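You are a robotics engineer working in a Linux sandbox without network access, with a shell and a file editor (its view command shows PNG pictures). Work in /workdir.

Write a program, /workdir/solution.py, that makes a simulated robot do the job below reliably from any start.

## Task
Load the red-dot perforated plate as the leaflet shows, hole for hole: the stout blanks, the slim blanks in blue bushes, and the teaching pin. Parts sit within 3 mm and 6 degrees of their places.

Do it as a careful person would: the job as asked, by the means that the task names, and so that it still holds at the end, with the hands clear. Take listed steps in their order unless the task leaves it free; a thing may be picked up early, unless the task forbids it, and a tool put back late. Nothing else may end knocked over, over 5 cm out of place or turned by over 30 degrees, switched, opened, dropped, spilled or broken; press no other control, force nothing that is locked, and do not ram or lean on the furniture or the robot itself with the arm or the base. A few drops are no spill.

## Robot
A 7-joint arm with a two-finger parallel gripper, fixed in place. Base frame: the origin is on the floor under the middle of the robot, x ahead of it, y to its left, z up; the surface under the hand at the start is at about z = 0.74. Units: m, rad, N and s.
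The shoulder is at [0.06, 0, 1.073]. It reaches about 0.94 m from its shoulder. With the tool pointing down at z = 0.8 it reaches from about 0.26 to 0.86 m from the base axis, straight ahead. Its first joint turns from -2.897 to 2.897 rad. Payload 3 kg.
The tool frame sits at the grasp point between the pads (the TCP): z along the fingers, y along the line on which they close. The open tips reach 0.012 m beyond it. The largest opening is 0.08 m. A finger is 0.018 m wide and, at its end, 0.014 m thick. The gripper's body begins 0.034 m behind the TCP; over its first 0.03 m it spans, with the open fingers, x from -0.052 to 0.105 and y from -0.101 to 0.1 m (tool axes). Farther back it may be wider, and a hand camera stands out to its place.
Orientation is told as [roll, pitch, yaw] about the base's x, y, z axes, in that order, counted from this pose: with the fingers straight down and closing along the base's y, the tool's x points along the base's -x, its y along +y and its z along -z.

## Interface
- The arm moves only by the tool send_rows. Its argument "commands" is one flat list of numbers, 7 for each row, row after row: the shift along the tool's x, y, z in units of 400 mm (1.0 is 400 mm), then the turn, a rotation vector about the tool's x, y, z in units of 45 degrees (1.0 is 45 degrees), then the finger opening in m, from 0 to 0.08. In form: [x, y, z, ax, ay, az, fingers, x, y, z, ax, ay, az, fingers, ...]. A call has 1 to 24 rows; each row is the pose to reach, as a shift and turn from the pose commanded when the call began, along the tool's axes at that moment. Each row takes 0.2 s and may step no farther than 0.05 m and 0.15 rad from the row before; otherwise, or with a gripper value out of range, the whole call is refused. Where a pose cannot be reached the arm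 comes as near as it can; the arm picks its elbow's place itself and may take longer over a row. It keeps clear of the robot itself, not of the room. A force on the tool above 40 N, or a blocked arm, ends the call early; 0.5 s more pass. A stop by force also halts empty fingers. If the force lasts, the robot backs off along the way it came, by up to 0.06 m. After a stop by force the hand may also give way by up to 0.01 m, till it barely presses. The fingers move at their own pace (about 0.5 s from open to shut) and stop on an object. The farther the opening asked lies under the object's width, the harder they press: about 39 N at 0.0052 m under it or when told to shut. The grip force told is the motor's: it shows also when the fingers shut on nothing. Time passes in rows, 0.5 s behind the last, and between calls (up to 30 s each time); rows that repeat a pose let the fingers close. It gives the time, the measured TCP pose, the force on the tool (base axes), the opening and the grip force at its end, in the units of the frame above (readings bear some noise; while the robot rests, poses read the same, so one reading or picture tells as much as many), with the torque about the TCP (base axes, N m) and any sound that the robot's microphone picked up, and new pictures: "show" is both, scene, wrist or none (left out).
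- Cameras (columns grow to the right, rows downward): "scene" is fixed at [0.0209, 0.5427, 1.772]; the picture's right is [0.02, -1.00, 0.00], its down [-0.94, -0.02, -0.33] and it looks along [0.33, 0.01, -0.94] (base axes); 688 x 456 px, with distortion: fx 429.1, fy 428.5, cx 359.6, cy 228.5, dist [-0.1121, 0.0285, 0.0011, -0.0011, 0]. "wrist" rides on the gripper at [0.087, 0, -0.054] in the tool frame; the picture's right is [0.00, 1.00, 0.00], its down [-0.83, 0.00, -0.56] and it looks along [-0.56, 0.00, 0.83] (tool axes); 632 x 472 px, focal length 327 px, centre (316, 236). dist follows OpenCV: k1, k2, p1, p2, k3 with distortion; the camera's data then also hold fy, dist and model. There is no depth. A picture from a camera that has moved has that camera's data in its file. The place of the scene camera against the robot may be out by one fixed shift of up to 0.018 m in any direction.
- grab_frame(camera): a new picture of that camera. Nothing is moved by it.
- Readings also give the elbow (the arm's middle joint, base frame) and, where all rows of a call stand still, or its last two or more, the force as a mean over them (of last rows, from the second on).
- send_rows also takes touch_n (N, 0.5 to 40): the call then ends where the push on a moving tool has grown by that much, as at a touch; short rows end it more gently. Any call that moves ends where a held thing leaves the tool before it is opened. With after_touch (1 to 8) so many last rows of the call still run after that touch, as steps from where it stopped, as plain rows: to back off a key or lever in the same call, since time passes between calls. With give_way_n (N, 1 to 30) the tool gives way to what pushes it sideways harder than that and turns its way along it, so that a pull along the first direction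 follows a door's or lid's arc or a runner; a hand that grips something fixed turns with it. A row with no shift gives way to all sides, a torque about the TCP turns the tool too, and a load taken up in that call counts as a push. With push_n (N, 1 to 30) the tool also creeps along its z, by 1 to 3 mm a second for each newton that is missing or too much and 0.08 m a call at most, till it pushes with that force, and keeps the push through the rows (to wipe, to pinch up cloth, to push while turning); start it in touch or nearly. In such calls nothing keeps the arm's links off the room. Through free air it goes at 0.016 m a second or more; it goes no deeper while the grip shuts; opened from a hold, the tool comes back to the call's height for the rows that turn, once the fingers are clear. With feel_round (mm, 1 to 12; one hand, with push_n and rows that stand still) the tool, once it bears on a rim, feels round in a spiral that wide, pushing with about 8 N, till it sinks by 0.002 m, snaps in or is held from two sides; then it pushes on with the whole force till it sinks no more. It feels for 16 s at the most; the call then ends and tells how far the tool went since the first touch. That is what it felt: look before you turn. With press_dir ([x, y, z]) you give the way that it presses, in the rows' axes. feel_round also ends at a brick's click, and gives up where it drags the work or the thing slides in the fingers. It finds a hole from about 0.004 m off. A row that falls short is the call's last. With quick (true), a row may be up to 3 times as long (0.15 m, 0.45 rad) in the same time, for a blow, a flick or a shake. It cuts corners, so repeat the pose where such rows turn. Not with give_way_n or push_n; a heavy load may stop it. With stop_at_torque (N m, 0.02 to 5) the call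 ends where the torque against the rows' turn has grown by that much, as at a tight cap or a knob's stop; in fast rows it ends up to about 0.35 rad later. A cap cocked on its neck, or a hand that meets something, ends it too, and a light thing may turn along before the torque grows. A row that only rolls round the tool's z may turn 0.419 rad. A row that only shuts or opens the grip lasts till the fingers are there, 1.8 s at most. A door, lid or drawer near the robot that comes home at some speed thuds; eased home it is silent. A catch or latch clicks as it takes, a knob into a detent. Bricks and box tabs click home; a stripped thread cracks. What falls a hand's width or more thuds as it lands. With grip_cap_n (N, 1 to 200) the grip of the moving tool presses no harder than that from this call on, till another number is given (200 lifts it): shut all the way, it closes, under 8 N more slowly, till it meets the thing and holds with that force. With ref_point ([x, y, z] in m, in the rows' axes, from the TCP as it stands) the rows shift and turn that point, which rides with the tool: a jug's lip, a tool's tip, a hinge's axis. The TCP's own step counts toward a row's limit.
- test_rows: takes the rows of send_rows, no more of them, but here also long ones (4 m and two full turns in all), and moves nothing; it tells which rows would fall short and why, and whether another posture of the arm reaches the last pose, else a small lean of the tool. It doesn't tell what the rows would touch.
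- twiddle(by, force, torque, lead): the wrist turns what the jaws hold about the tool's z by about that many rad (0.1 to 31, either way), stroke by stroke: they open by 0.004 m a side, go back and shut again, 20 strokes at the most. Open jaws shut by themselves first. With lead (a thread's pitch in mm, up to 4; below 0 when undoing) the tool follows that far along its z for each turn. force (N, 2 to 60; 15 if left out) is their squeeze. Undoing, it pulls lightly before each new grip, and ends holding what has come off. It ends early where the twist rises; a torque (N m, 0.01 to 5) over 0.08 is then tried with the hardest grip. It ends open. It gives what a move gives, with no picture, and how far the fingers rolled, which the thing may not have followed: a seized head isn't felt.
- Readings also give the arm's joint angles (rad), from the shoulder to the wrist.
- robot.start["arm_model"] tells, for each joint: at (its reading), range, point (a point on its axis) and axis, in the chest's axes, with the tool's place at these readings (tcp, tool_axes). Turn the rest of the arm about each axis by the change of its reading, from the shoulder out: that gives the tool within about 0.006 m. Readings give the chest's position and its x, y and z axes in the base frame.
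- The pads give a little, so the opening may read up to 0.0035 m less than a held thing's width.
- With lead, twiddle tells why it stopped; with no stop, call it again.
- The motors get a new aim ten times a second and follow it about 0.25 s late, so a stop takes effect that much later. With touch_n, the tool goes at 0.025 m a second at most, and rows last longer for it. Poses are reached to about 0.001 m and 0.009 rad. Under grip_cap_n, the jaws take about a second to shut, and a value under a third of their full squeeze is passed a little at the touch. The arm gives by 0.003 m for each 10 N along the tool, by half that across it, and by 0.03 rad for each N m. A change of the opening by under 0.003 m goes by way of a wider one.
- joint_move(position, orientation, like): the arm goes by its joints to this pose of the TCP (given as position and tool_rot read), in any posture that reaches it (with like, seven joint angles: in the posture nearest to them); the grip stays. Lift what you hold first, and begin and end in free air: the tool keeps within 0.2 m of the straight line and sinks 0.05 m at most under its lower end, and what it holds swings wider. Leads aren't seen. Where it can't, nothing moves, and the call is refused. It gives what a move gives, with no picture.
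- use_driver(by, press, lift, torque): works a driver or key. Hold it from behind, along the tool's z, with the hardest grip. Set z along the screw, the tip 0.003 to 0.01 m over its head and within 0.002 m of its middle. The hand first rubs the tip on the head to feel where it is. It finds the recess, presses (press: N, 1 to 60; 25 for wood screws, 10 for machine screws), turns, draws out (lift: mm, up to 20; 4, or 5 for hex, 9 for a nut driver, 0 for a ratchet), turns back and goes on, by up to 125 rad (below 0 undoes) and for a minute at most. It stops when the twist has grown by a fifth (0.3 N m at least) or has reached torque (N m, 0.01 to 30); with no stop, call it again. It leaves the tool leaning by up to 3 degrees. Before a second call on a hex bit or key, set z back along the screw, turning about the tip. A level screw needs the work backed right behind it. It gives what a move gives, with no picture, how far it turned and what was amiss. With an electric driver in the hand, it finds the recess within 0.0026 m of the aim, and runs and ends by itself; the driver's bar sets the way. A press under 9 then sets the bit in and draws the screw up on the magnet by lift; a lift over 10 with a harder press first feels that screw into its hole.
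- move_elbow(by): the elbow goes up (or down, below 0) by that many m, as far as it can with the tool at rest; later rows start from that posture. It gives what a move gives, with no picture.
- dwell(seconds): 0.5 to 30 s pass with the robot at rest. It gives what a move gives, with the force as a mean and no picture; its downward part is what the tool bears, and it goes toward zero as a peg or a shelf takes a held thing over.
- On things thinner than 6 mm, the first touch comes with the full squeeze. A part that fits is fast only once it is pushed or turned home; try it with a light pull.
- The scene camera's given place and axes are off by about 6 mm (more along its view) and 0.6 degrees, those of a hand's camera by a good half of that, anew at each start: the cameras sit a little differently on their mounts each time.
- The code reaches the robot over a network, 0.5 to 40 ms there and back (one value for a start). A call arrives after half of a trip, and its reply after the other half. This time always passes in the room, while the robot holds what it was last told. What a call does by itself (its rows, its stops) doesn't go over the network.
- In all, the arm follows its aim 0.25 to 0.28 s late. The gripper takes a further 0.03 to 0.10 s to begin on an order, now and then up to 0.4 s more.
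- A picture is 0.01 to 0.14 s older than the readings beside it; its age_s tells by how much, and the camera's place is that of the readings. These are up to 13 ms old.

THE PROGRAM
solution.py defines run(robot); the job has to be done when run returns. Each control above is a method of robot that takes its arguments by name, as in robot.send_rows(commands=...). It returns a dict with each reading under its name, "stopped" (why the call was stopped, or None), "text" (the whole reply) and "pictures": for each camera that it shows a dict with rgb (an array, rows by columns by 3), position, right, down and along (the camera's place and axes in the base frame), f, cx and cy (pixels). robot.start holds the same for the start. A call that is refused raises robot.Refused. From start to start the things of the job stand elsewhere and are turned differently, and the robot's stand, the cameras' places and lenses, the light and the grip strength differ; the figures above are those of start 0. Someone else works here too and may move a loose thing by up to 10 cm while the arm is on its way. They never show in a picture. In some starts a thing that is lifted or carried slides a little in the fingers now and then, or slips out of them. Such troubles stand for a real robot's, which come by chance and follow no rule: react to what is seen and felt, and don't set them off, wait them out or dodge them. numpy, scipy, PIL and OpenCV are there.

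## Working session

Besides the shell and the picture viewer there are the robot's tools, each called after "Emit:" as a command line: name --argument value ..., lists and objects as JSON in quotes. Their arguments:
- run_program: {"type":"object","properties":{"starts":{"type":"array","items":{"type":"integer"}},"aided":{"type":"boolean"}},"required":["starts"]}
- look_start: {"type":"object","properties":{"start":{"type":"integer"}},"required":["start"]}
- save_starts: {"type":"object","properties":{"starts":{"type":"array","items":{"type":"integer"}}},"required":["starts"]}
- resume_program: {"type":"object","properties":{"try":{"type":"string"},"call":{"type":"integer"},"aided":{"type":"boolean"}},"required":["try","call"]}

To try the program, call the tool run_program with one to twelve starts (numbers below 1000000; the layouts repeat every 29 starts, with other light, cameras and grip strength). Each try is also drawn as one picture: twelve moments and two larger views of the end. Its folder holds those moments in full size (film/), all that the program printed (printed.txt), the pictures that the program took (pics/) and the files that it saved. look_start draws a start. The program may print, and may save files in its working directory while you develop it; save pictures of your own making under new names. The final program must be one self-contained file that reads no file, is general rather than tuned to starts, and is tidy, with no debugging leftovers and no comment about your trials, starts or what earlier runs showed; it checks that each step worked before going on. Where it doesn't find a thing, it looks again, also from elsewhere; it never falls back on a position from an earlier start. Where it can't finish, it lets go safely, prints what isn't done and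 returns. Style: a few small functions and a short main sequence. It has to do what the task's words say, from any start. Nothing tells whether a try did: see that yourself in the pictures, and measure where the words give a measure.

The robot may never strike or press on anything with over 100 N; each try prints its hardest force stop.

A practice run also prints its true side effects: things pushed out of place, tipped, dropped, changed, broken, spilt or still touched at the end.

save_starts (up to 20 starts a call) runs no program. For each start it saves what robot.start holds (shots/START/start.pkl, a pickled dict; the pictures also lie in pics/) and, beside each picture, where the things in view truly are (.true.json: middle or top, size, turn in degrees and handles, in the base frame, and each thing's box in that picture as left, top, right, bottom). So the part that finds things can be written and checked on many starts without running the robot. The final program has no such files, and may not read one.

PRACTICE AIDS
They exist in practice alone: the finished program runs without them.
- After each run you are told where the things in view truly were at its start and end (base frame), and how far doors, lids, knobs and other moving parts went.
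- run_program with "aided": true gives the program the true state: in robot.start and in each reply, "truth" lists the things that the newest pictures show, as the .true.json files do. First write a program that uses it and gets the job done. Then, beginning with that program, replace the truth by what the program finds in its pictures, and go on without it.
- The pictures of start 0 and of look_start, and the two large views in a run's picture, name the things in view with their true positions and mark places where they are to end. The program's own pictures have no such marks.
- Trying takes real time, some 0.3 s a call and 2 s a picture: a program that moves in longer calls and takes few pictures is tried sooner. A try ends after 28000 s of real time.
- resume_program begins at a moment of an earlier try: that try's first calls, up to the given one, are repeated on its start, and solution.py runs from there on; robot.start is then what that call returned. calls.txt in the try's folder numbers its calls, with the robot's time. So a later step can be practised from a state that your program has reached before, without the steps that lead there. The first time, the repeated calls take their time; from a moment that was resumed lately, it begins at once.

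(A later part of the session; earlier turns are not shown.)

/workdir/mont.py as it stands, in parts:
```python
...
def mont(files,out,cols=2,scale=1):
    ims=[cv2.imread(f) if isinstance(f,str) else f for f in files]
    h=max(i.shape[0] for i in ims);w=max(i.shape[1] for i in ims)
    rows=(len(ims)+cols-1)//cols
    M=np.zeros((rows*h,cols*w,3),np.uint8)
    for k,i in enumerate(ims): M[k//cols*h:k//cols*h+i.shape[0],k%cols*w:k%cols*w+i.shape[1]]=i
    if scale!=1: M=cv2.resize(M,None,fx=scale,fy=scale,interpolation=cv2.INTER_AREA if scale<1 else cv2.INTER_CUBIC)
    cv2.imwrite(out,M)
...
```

```bash
cd /workdir && cat solution.py && cat mont.py && ls runs && cut -c1-600 runs/007_start2/printed.txt | head -40
```

```text
import sys,pickle; sys.path.insert(0,'/workdir')
from base import *
np.set_printoptions(precision=4,suppress=True,linewidth=200)
def run(robot):
    arm=Arm(robot); log=[]
    def look(tag):
        r=robot.grab_frame(camera='wrist'); p=r['pictures']['wrist']
        log.append(dict(tag=tag,pic=p,tcp=arm.tcp,axes=arm.axes,opening=arm.reading['opening'],truth=r.get('truth'),joints=arm.reading['joint angles'],elbow=arm.reading['elbow'],pose=arm.pose()))
        return View(p,arm.tcp,arm.axes,arm.reading['opening'],arm.mount)
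    def go(p):
        p=p.copy()
        while wrist_joints(p[None])[3][0]>0.69: p[:3]-=0.01*unit(p[:3]-SHOULDER)*[1,1,0]
        arm.move(p); 
        if np.abs(arm.pose()-p).max()>0.01: print('short',p,arm.pose(),arm.reading['stopped'])
    a0=azimuth(arm.tcp)/2
    for d in (0,.6,-.6,1.2,-1.2):
        go(np.r_[polar(a0+d,0.47,1.1),a0+d,0.1]); s,at,yaw=find_plate(look('search'))
        print('search',d,s)
        if s>0.8: break
    az=azimuth(at); views=[]
    for y,p in [(0,0.3),(-1.5,0.45),(-1.5,0.0),(0,-0.1),(1.5,0.0),(1.5,0.5),(2.6,0.3)]:
        go(view_pose(at,0.25,az+y,p)); views.append(look('calib'))
    x,*r=calibrate(views); arm.mount=x[:6]
    for d in (0.6,0.3,0,-0.3,-0.6):
        go(np.r_[polar(az+d,0.56,1.05),az+d,0.2]); look('survey')
    T={}
    for l in log:
        for t in l['truth']: T[t['name'],tuple(t['centre'])]=t
    done=set()
    for t in T.values():
        k=t['name'].split()[0]
        if k in('stout','slim','reducing','teaching') and (k not in done or t['tilt']):
            done.add(k); c=np.array(t['centre'])
            for y in (-0.7,0.7):
                go(view_pose(c,0.27,azimuth(c)+y,0.1)); look('local '+k)
    print(robot.test_rows(commands=[0,0,0,0,0,1,0.08,-1,0,0,0,0,1,0.08,0,0,0,0,0,5,0.08]))
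    pickle.dump(dict(log=log,truth=list(T.values()),x=x),open('log.pkl','wb'))
    print(x,r)
import sys,cv2,numpy as np
def mont(files,out,cols=2,scale=1):
    ims=[cv2.imread(f) if isinstance(f,str) else f for f in files]
    h=max(i.shape[0] for i in ims);w=max(i.shape[1] for i in ims)
    rows=(len(ims)+cols-1)//cols
    M=np.zeros((rows*h,cols*w,3),np.uint8)
    for k,i in enumerate(ims): M[k//cols*h:k//cols*h+i.shape[0],k%cols*w:k%cols*w+i.shape[1]]=i
    if scale!=1: M=cv2.resize(M,None,fx=scale,fy=scale,interpolation=cv2.INTER_AREA if scale<1 else cv2.INTER_CUBIC)
    cv2.imwrite(out,M)
if __name__=='__main__':
    mont(sys.argv[4:],sys.argv[1],int(sys.argv[2]),float(sys.argv[3]))
002_start1
004_start4
005_start4
006_start12
006_start4
007_start11
007_start2
007_start21
007_start22
007_start24
007_start9
search 0 1.711438238620758
{'stopped': None, 'text': 'would fall short: row 2, 3 (row 2: the arm is stretched; short by 0.205 m and 0.0 rad; another posture of the arm reaches the last pose)', 'would fall short': 'row 2, 3 (row 2: the arm is stretched; short by 0.205 m and 0.0 rad; another posture of the arm reaches the last pose)', 'truth': [{'name': 'stout carbide blank', 'centre': [0.302, 0.608, 0.796], 'size': [0.014, 0.014, 0.1], 'yaw': 164.0, 'tilt': 0, 'foot_top_z': [0.746, 0.846]}, {'name': 'stout carbide blank', 'centre': [0.344, 0.596, 0.796], 'size': [0.014, 0.014, 0.1], 'yaw': 164.0, 'tilt': 0, 'foot_top_z':
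[-0.0006 -0.0023 -0.0005 -0.0046 -0.0053  0.0029  0.5441  0.4519  0.7801  5.4956] [np.float64(0.2541924652084861), [42, 42, 40, 37, 40, 42, 42], [np.float64(1.53), np.float64(1.52), np.float64(1.64), np.float64(1.68), np.float64(1.73), np.float64(1.54), np.float64(1.7)]]
```

View /workdir/start0/pics/000_scene.png

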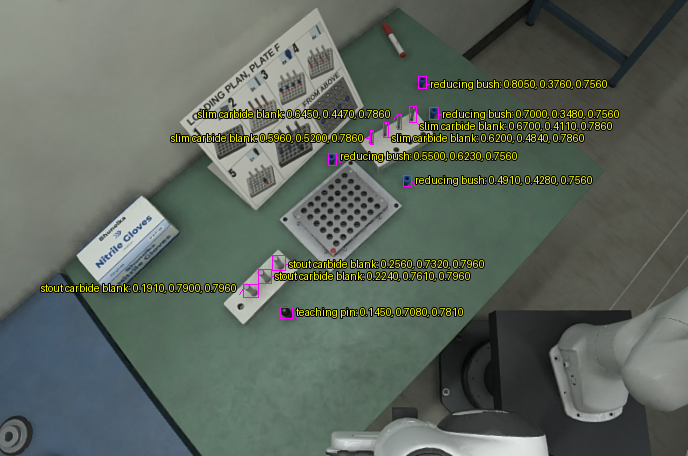

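```bash
cd /workdir && cat > t5.py <<'E'
import pickle,sys,cv2,numpy as np
from mont import mont
for s in (2,9,11,21,22,24):
    d=pickle.load(open(f'runs/007_start{s}/log.pkl','rb'))
    print(s,[l['tag'] for l in d['log']])
    ims=[l['pic']['rgb'][::-1,::-1,::-1].copy() for l in d['log'] if l['tag']=='survey' or l['tag'].startswith('local')]
    mont(ims[:6],f'tmp/s{s}a.png',3); mont(ims[6:],f'tmp/s{s}b.png',3)
    if s in(2,24):
        for t in d['truth']: print(t)
E
python t5.py
```

```text
2 ['search', 'calib', 'calib', 'calib', 'calib', 'calib', 'calib', 'calib', 'survey', 'survey', 'survey', 'survey', 'survey', 'local stout', 'local stout', 'local teaching', 'local teaching', 'local reducing', 'local reducing', 'local slim', 'local slim', 'local reducing', 'local reducing']
{'name': 'stout carbide blank', 'centre': [0.302, 0.608, 0.796], 'size': [0.014, 0.014, 0.1], 'yaw': 164.0, 'tilt': 0, 'foot_top_z': [0.746, 0.846]}
{'name': 'stout carbide blank', 'centre': [0.344, 0.596, 0.796], 'size': [0.014, 0.014, 0.1], 'yaw': 164.0, 'tilt': 0, 'foot_top_z': [0.746, 0.846]}
{'name': 'stout carbide blank', 'centre': [0.386, 0.584, 0.796], 'size': [0.014, 0.014, 0.1], 'yaw': 164.0, 'tilt': 0, 'foot_top_z': [0.746, 0.846]}
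{'name': 'teaching pin', 'centre': [0.46, 0.646, 0.781], 'size': [0.021, 0.021, 0.082], 'yaw': 48.0, 'tilt': 0, 'foot_top_z': [0.74, 0.822]}
{'name': 'reducing bush', 'centre': [0.547, 0.288, 0.756], 'size': [0.021, 0.021, 0.033], 'yaw': 86.0, 'tilt': 0, 'foot_top_z': [0.74, 0.773]}
{'name': 'slim carbide blank', 'centre': [0.695, 0.322, 0.786], 'size': [0.008, 0.008, 0.08], 'yaw': 135.0, 'tilt': 0, 'foot_top_z': [0.746, 0.826]}
{'name': 'reducing bush', 'centre': [0.638, 0.341, 0.75], 'size': [0.021, 0.021, 0.033], 'yaw': 23.0, 'tilt': 90, 'foot_top_z': [0.736, 0.763]}
{'name': 'slim carbide blank', 'centre': [0.726, 0.291, 0.786], 'size': [0.008, 0.008, 0.08], 'yaw': 135.0, 'tilt': 0, 'foot_top_z': [0.746, 0.826]}
{'name': 'reducing bush', 'centre': [0.755, 0.338, 0.756], 'size': [0.021, 0.021, 0.033], 'yaw': 178.0, 'tilt': 0, 'foot_top_z': [0.74, 0.773]}
{'name': 'slim carbide blank', 'centre': [0.757, 0.26, 0.786], 'size': [0.008, 0.008, 0.08], 'yaw': 135.0, 'tilt': 0, 'foot_top_z': [0.746, 0.826]}
{'name': 'reducing bush', 'centre': [0.709, 0.135, 0.756], 'size': [0.021, 0.021, 0.033], 'yaw': -87.0, 'tilt': 0, 'foot_top_z': [0.74, 0.773]}
{'name': 'slim carbide blank', 'centre': [0.788, 0.228, 0.786], 'size': [0.008, 0.008, 0.08], 'yaw': 135.0, 'tilt': 0, 'foot_top_z': [0.746, 0.826]}
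{'name': 'red-dot perforated plate', 'centre': [0.544, 0.453, 0.767], 'size': [0.19, 0.15, 0.03], 'yaw': -45.0, 'tilt': 0, 'foot_top_z': [0.752, 0.782]}
{'name': 'wide blank holder', 'centre': [0.722, 0.256, 0.755], 'size': [0.18, 0.09, 0.03], 'yaw': -45.0, 'tilt': 0, 'foot_top_z': [0.74, 0.77]}
{'name': 'leaflet', 'centre': [0.74, 0.58, 0.873], 'size': [0.42, 0.193, 0.265], 'yaw': -40.0, 'tilt': 0, 'foot_top_z': [0.74, 1.005]}
{'name': 'narrow blank holder', 'centre': [0.323, 0.602, 0.755], 'size': [0.18, 0.07, 0.03], 'yaw': -16.0, 'tilt': 0, 'foot_top_z': [0.74, 0.77]}
9 ['search', 'calib', 'calib', 'calib', 'calib', 'calib', 'calib', 'calib', 'survey', 'survey', 'survey', 'survey', 'survey', 'local stout', 'local stout', 'local teaching', 'local teaching', 'local reducing', 'local reducing', 'local slim', 'local slim']
11 ['search', 'calib', 'calib', 'calib', 'calib', 'calib', 'calib', 'calib', 'survey', 'survey', 'survey', 'survey', 'survey', 'local stout', 'local stout', 'local teaching', 'local teaching', 'local reducing', 'local reducing', 'local slim', 'local slim']
21 ['search', 'calib', 'calib', 'calib', 'calib', 'calib', 'calib', 'calib', 'survey', 'survey', 'survey', 'survey', 'survey', 'local stout', 'local stout', 'local teaching', 'local teaching', 'local reducing', 'local reducing', 'local slim', 'local slim', 'local reducing', 'local reducing']
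22 ['search', 'calib', 'calib', 'calib', 'calib', 'calib', 'calib', 'calib', 'survey', 'survey', 'survey', 'survey', 'survey', 'local stout', 'local stout', 'local teaching', 'local teaching', 'local reducing', 'local reducing', 'local slim', 'local slim']
24 ['search', 'calib', 'calib', 'calib', 'calib', 'calib', 'calib', 'calib', 'survey', 'survey', 'survey', 'survey', 'survey', 'local stout', 'local stout', 'local teaching', 'local teaching', 'local reducing', 'local reducing', 'local slim', 'local slim', 'local reducing', 'local reducing']
{'name': 'stout carbide blank', 'centre': [0.325, 0.751, 0.796], 'size': [0.014, 0.014, 0.1], 'yaw': 160.0, 'tilt': 0, 'foot_top_z': [0.746, 0.846]}
{'name': 'stout carbide blank', 'centre': [0.366, 0.736, 0.796], 'size': [0.014, 0.014, 0.1], 'yaw': 160.0, 'tilt': 0, 'foot_top_z': [0.746, 0.846]}
{'name': 'stout carbide blank', 'centre': [0.408, 0.721, 0.796], 'size': [0.014, 0.014, 0.1], 'yaw': 160.0, 'tilt': 0, 'foot_top_z': [0.746, 0.846]}
{'name': 'teaching pin', 'centre': [0.305, 0.63, 0.781], 'size': [0.021, 0.021, 0.082], 'yaw': -170.0, 'tilt': 0, 'foot_top_z': [0.74, 0.822]}
{'name': 'reducing bush', 'centre': [0.712, 0.426, 0.756], 'size': [0.021, 0.021, 0.033], 'yaw': 111.0, 'tilt': 0, 'foot_top_z': [0.74, 0.773]}
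{'name': 'slim carbide blank', 'centre': [0.564, 0.361, 0.786], 'size': [0.008, 0.008, 0.08], 'yaw': 147.0, 'tilt': 0, 'foot_top_z': [0.746, 0.826]}
{'name': 'reducing bush', 'centre': [0.738, 0.24, 0.756], 'size': [0.021, 0.021, 0.033], 'yaw': -100.0, 'tilt': 180, 'foot_top_z': [0.74, 0.773]}
{'name': 'slim carbide blank', 'centre': [0.601, 0.337, 0.786], 'size': [0.008, 0.008, 0.08], 'yaw': 147.0, 'tilt': 0, 'foot_top_z': [0.746, 0.826]}
{'name': 'reducing bush', 'centre': [0.414, 0.423, 0.756], 'size': [0.021, 0.021, 0.033], 'yaw': 11.0, 'tilt': 0, 'foot_top_z': [0.74, 0.773]}
{'name': 'slim carbide blank', 'centre': [0.638, 0.313, 0.786], 'size': [0.008, 0.008, 0.08], 'yaw': 147.0, 'tilt': 0, 'foot_top_z': [0.746, 0.826]}
{'name': 'reducing bush', 'centre': [0.764, 0.218, 0.756], 'size': [0.021, 0.021, 0.033], 'yaw': 3.0, 'tilt': 0, 'foot_top_z': [0.74, 0.773]}
{'name': 'slim carbide blank', 'centre': [0.675, 0.289, 0.786], 'size': [0.008, 0.008, 0.08], 'yaw': 147.0, 'tilt': 0, 'foot_top_z': [0.746, 0.826]}
{'name': 'wide blank holder', 'centre': [0.604, 0.302, 0.755], 'size': [0.18, 0.09, 0.03], 'yaw': -33.0, 'tilt': 0, 'foot_top_z': [0.74, 0.77]}
{'name': 'red-dot perforated plate', 'centre': [0.474, 0.523, 0.767], 'size': [0.19, 0.15, 0.03], 'yaw': -45.0, 'tilt': 0, 'foot_top_z': [0.752, 0.782]}
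{'name': 'leaflet', 'centre': [0.705, 0.654, 0.873], 'size': [0.42, 0.193, 0.265], 'yaw': -44.0, 'tilt': 0, 'foot_top_z': [0.74, 1.005]}
{'name': 'narrow blank holder', 'centre': [0.346, 0.743, 0.755], 'size': [0.18, 0.07, 0.03], 'yaw': -20.0, 'tilt': 0, 'foot_top_z': [0.74, 0.77]}
```

View /workdir/tmp/s2a.png

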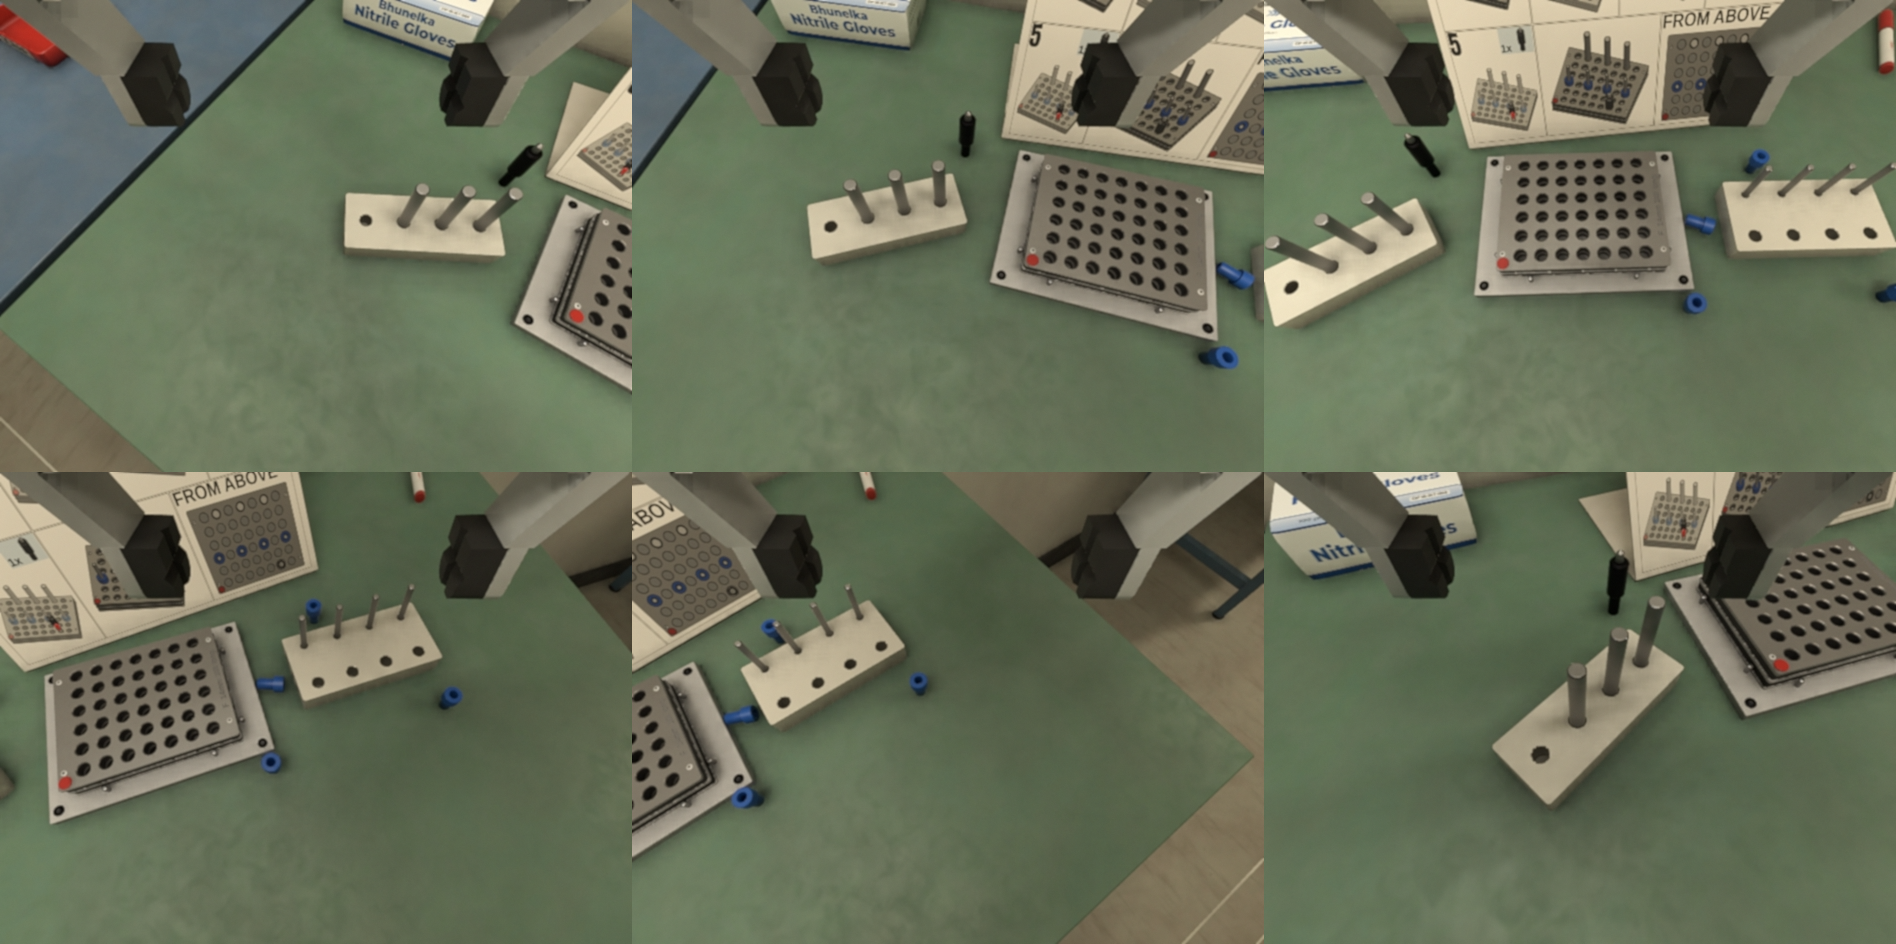

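View /workdir/tmp/s24b.png

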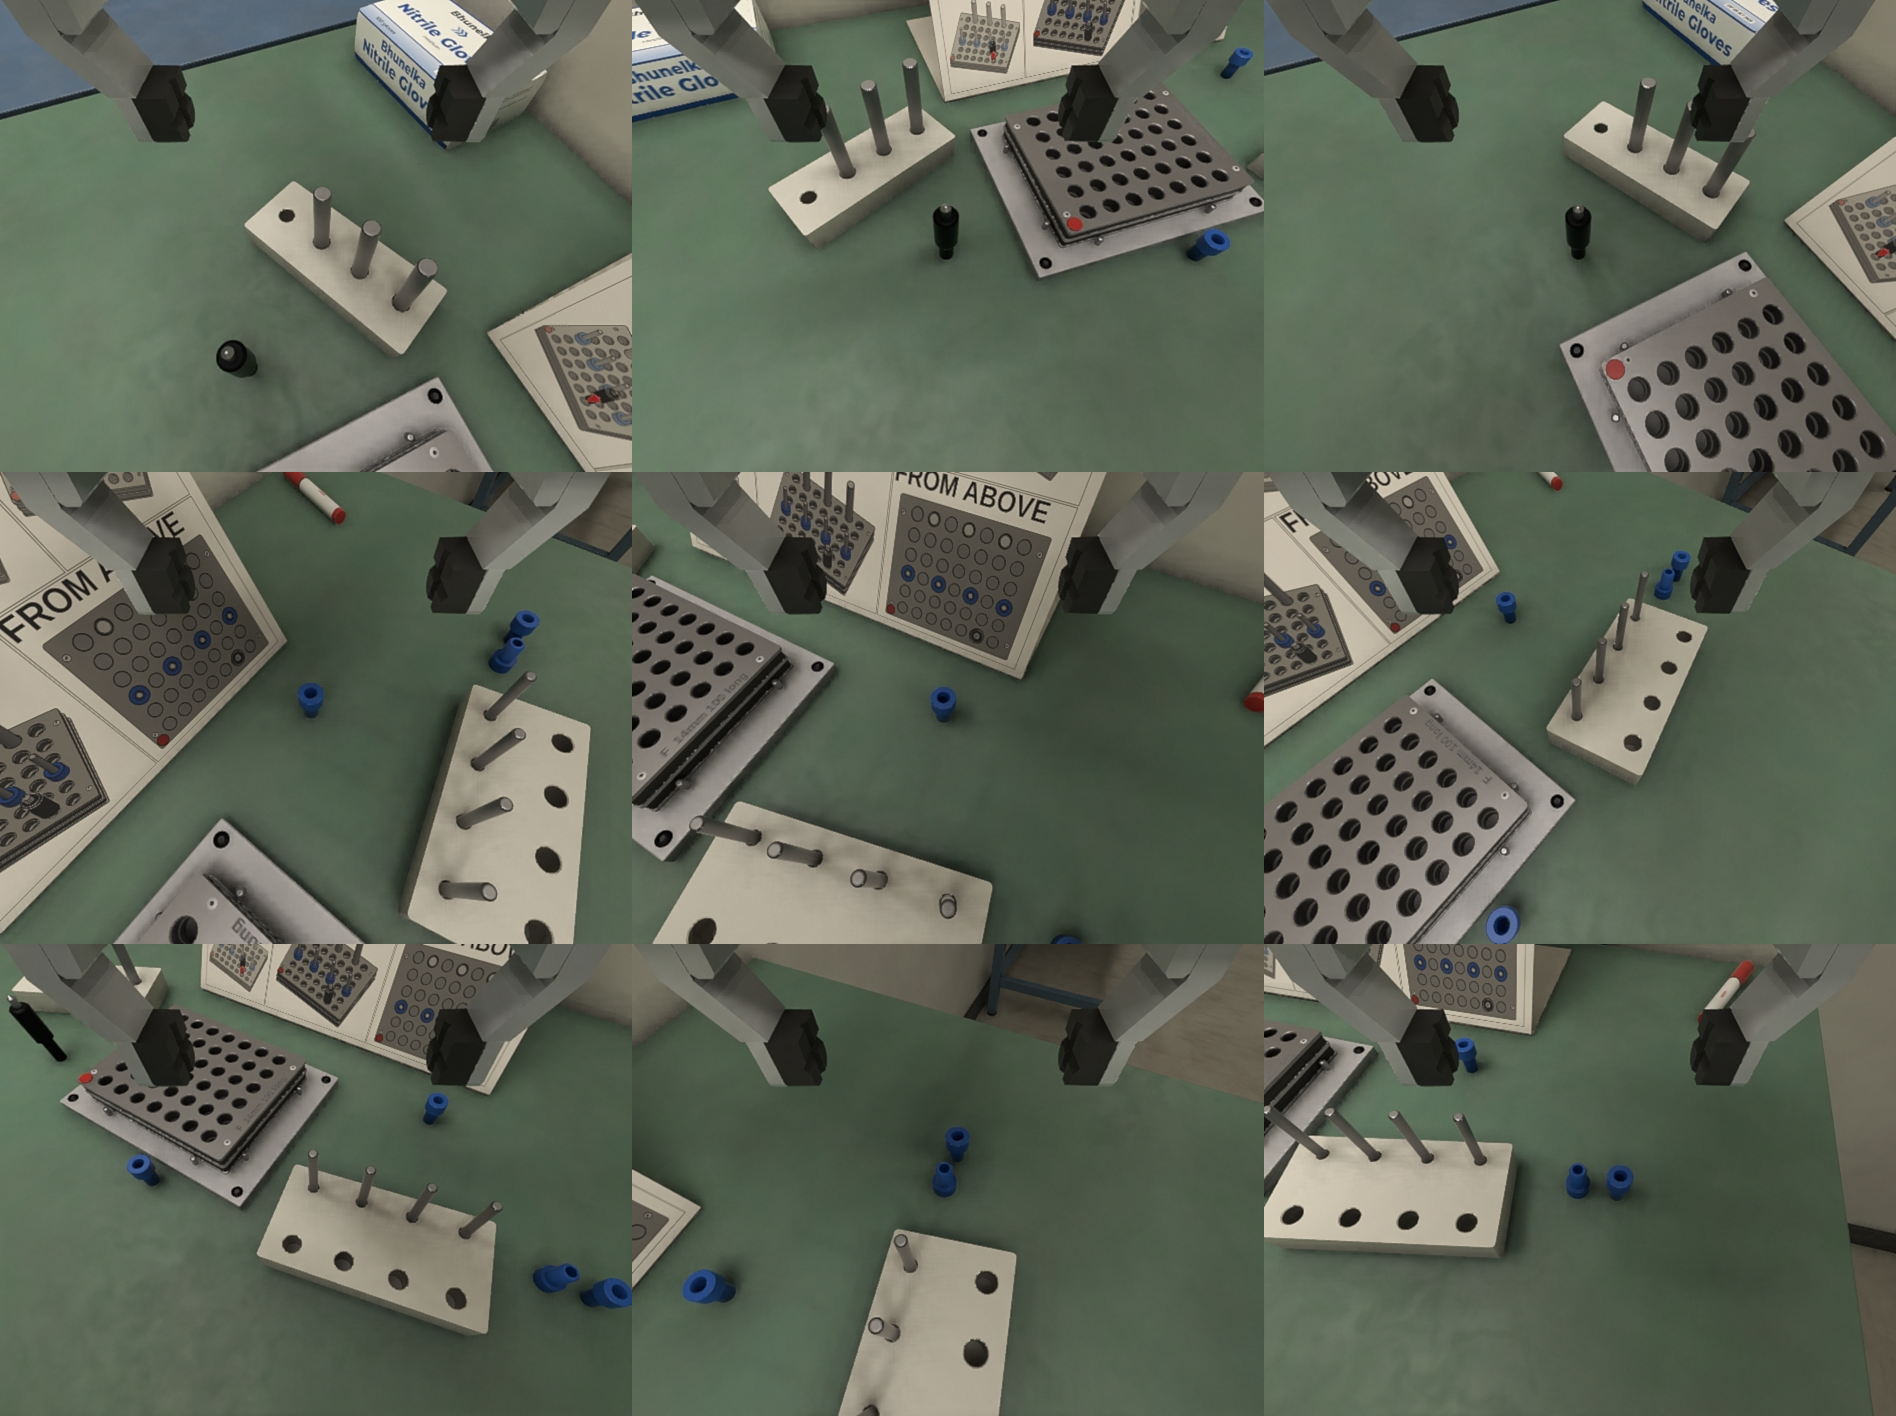

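```bash
cd /workdir && cat > t6.py <<'E'
import pickle,sys,cv2,numpy as np
from mont import mont
L=pickle.load(open('runs/006_start4/log.pkl','rb'))
ims=[]
for i,(r,g) in enumerate(L):
    print(i,np.round(r['position'],4),np.round(r['tool_rot'],3),r['opening'],g['pictures']['wrist'].get('age_s'))
    im=g['pictures']['wrist']['rgb'][::-1,::-1,::-1][0:330,166:466].copy(); cv2.putText(im,str(i),(5,320),0,0.7,(0,0,255),2); ims.append(im)
mont(ims,'tmp/a.png',7,0.9)
import json,glob
names=set()
for f in glob.glob('shots/*/pics/*scene*.true.json')+glob.glob('shots/*/*.true.json'):
    d=json.load(open(f)); 
    for t in (d if isinstance(d,list) else d.get('things',d)): names.add(t['name'] if isinstance(t,dict) else t)
print(names)
E
python t6.py
```

```text
0 [0.6633 0.166  0.863 ] [ 0.     0.    -0.002] 0.0297 0.02
1 [0.6653 0.1651 0.834 ] [ 0.     0.    -0.002] 0.0138 0.043
2 [0.6653 0.1673 0.9603] [0. 0. 0.] 0.0138 0.035
3 [ 0.7138 -0.0191  0.8747] [0. 0. 0.] 0.0138 0.033
4 [ 0.7137 -0.0194  0.8432] [ 0.     0.    -0.002] 0.0138 0.027
5 [ 0.7129 -0.0207  0.9296] [0. 0. 0.] 0.0255 0.026
6 [ 0.7266 -0.252   0.8028] [ 0.     0.    -0.002] 0.0367 0.017
7 [ 0.7249 -0.2519  0.7716] [0. 0. 0.] 0.0206 0.046
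8 [ 0.7272 -0.2518  0.9586] [0. 0. 0.] 0.0206 0.037
9 [ 0.6447 -0.1335  0.8176] [0. 0. 0.] 0.0206 0.045
10 [ 0.6449 -0.1334  0.8114] [0. 0. 0.] 0.0206 0.019
11 [ 0.6445 -0.1332  0.9326] [0. 0. 0.] 0.0333 0.038
12 [ 0.571  -0.2611  0.8469] [-0.002  0.     1.37 ] 0.0249 0.044
13 [ 0.5712 -0.2604  0.816 ] [-0.002  0.     1.37 ] 0.0076 0.019
14 [ 0.5705 -0.259   0.9594] [-0.002  0.     1.37 ] 0.0076 0.045
15 [ 0.6441 -0.1339  0.8688] [ 0.     0.002 -0.002] 0.0076 0.036
16 [ 0.6455 -0.1337  0.8495] [-0.001  0.002 -0.002] 0.0076 0.05
17 [ 0.6457 -0.134   0.9295] [-0.001  0.002 -0.002] 0.0196 0.026
18 [0.7904 0.1181 0.8277] [-0.001  0.002 -0.002] 0.0368 0.03
19 [0.7919 0.118  0.7972] [ 0.     0.002 -0.002] 0.0205 0.048
20 [0.7896 0.1174 0.9592] [-0.001  0.002 -0.002] 0.0205 0.04
21 [ 0.5967 -0.111   0.8428] [ 0.002 -0.004  0.   ] 0.0205 0.046
22 [ 0.5979 -0.111   0.8125] [ 0.002 -0.002  0.   ] 0.0205 0.041
23 [ 0.5975 -0.1102  0.9296] [ 0.    -0.004  0.   ] 0.0328 0.041
24 [ 0.6014 -0.0644  0.9529] [ 0.    -0.004  0.   ] 0.0328 0.022
25 [ 0.6263 -0.1102  0.9528] [-0.002 -0.003  1.005] 0.0328 0.045
26 [ 0.626  -0.0183  0.9524] [ 0.    -0.004 -0.999] 0.0328 0.046Traceback (most recent call last):
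  File "/workdir/t6.py", line 6, in <module>
    print(i,np.round(r['position'],4),np.round(r['tool_rot'],3),r['opening'],g['pictures']['wrist'].get('age_s'))
                                                                             ~~~~~~~~~~~~~^^^^^^^^^
KeyError: 'wrist'
```

View /workdir/tmp/a.png

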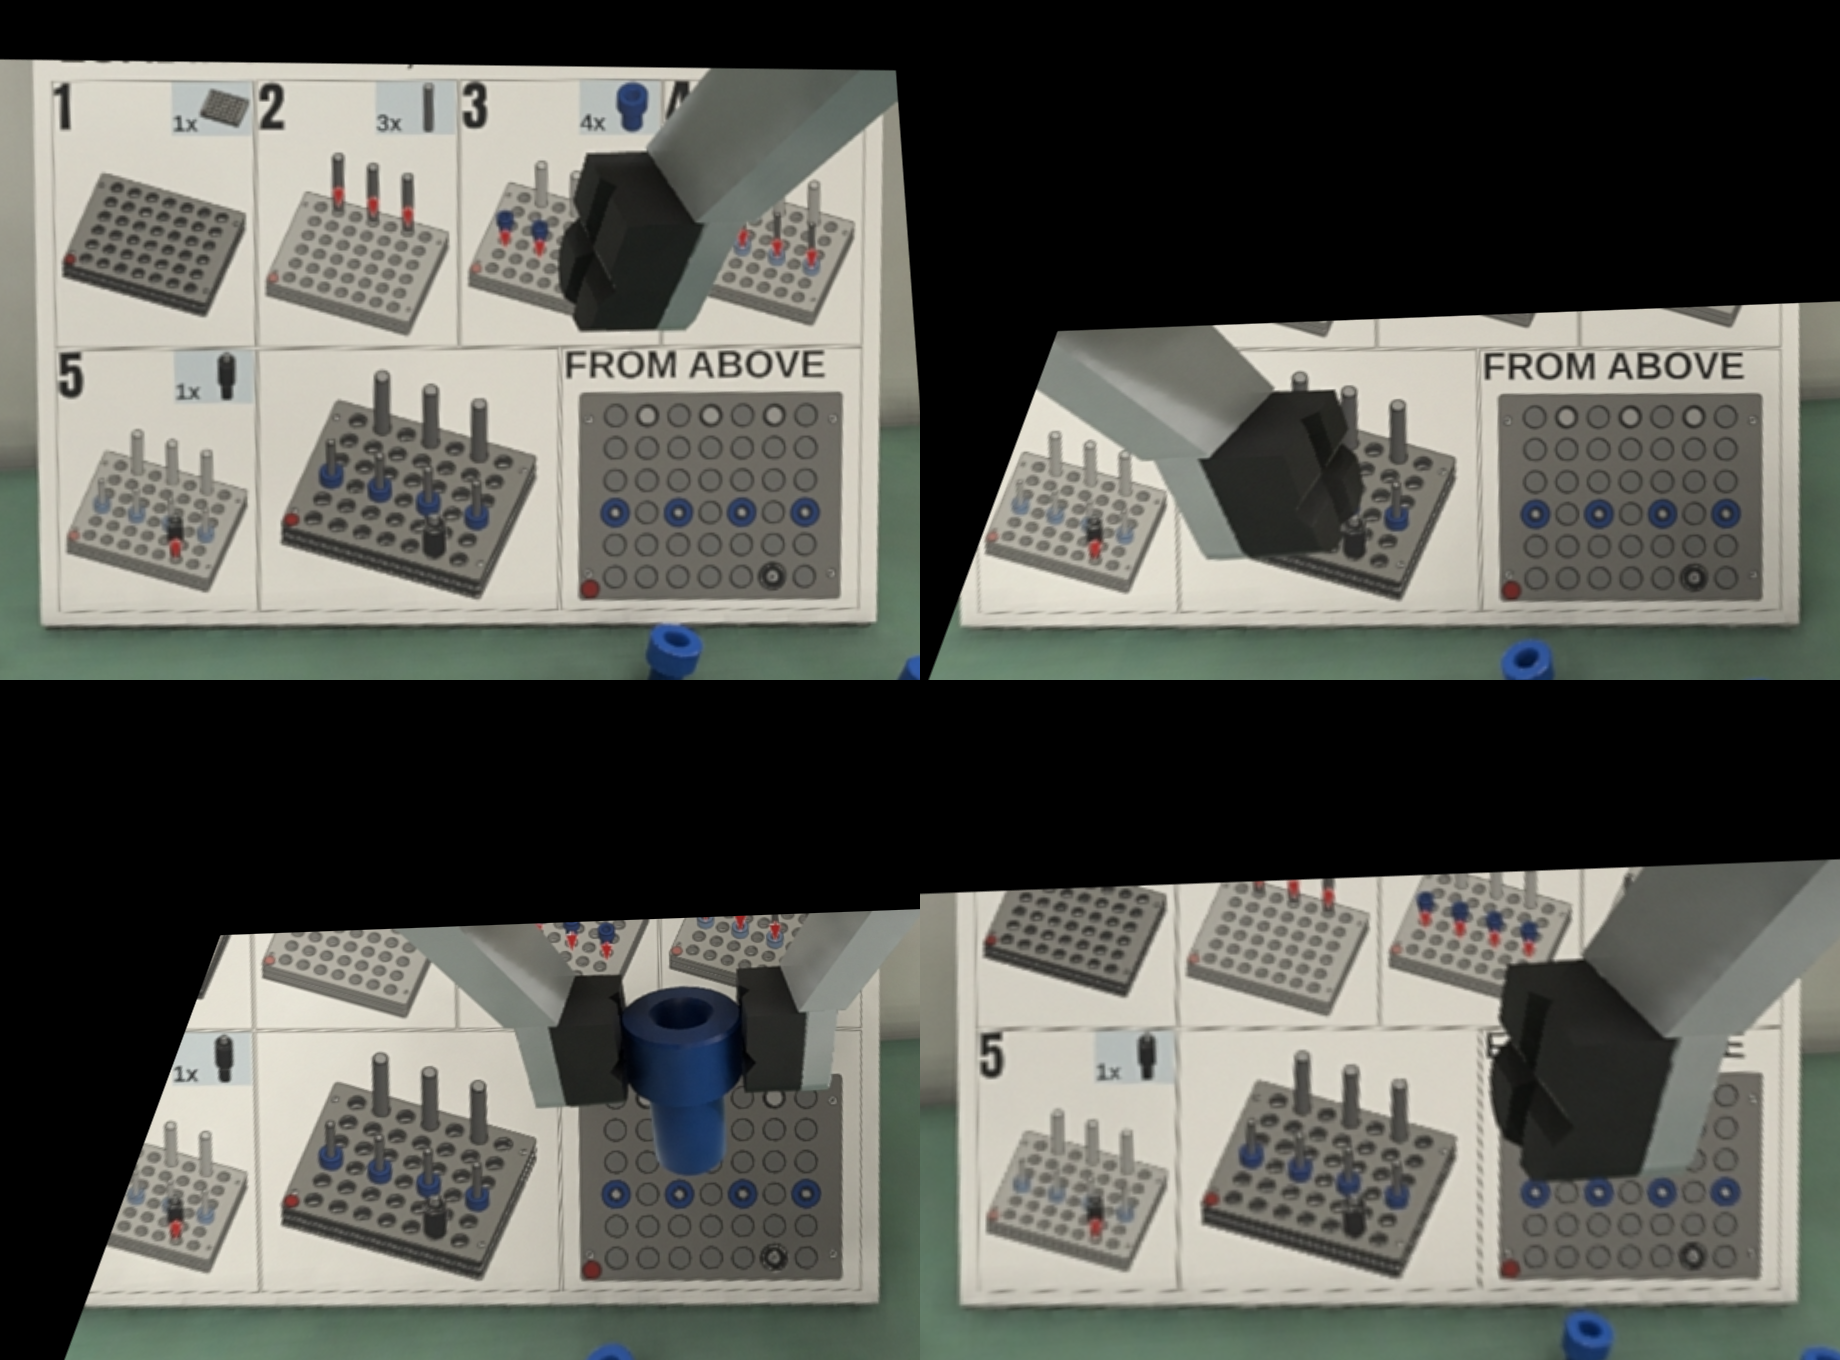

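```bash
cd /workdir && sed -i 's/enumerate(L)/enumerate(L[:27])/; s/^    print(i,.*$//' t6.py && python t6.py
```

```text
{'stout carbide blank', 'slim carbide blank', 'teaching pin', 'red-dot perforated plate', 'wide blank holder', 'reducing bush', 'narrow blank holder'}
```

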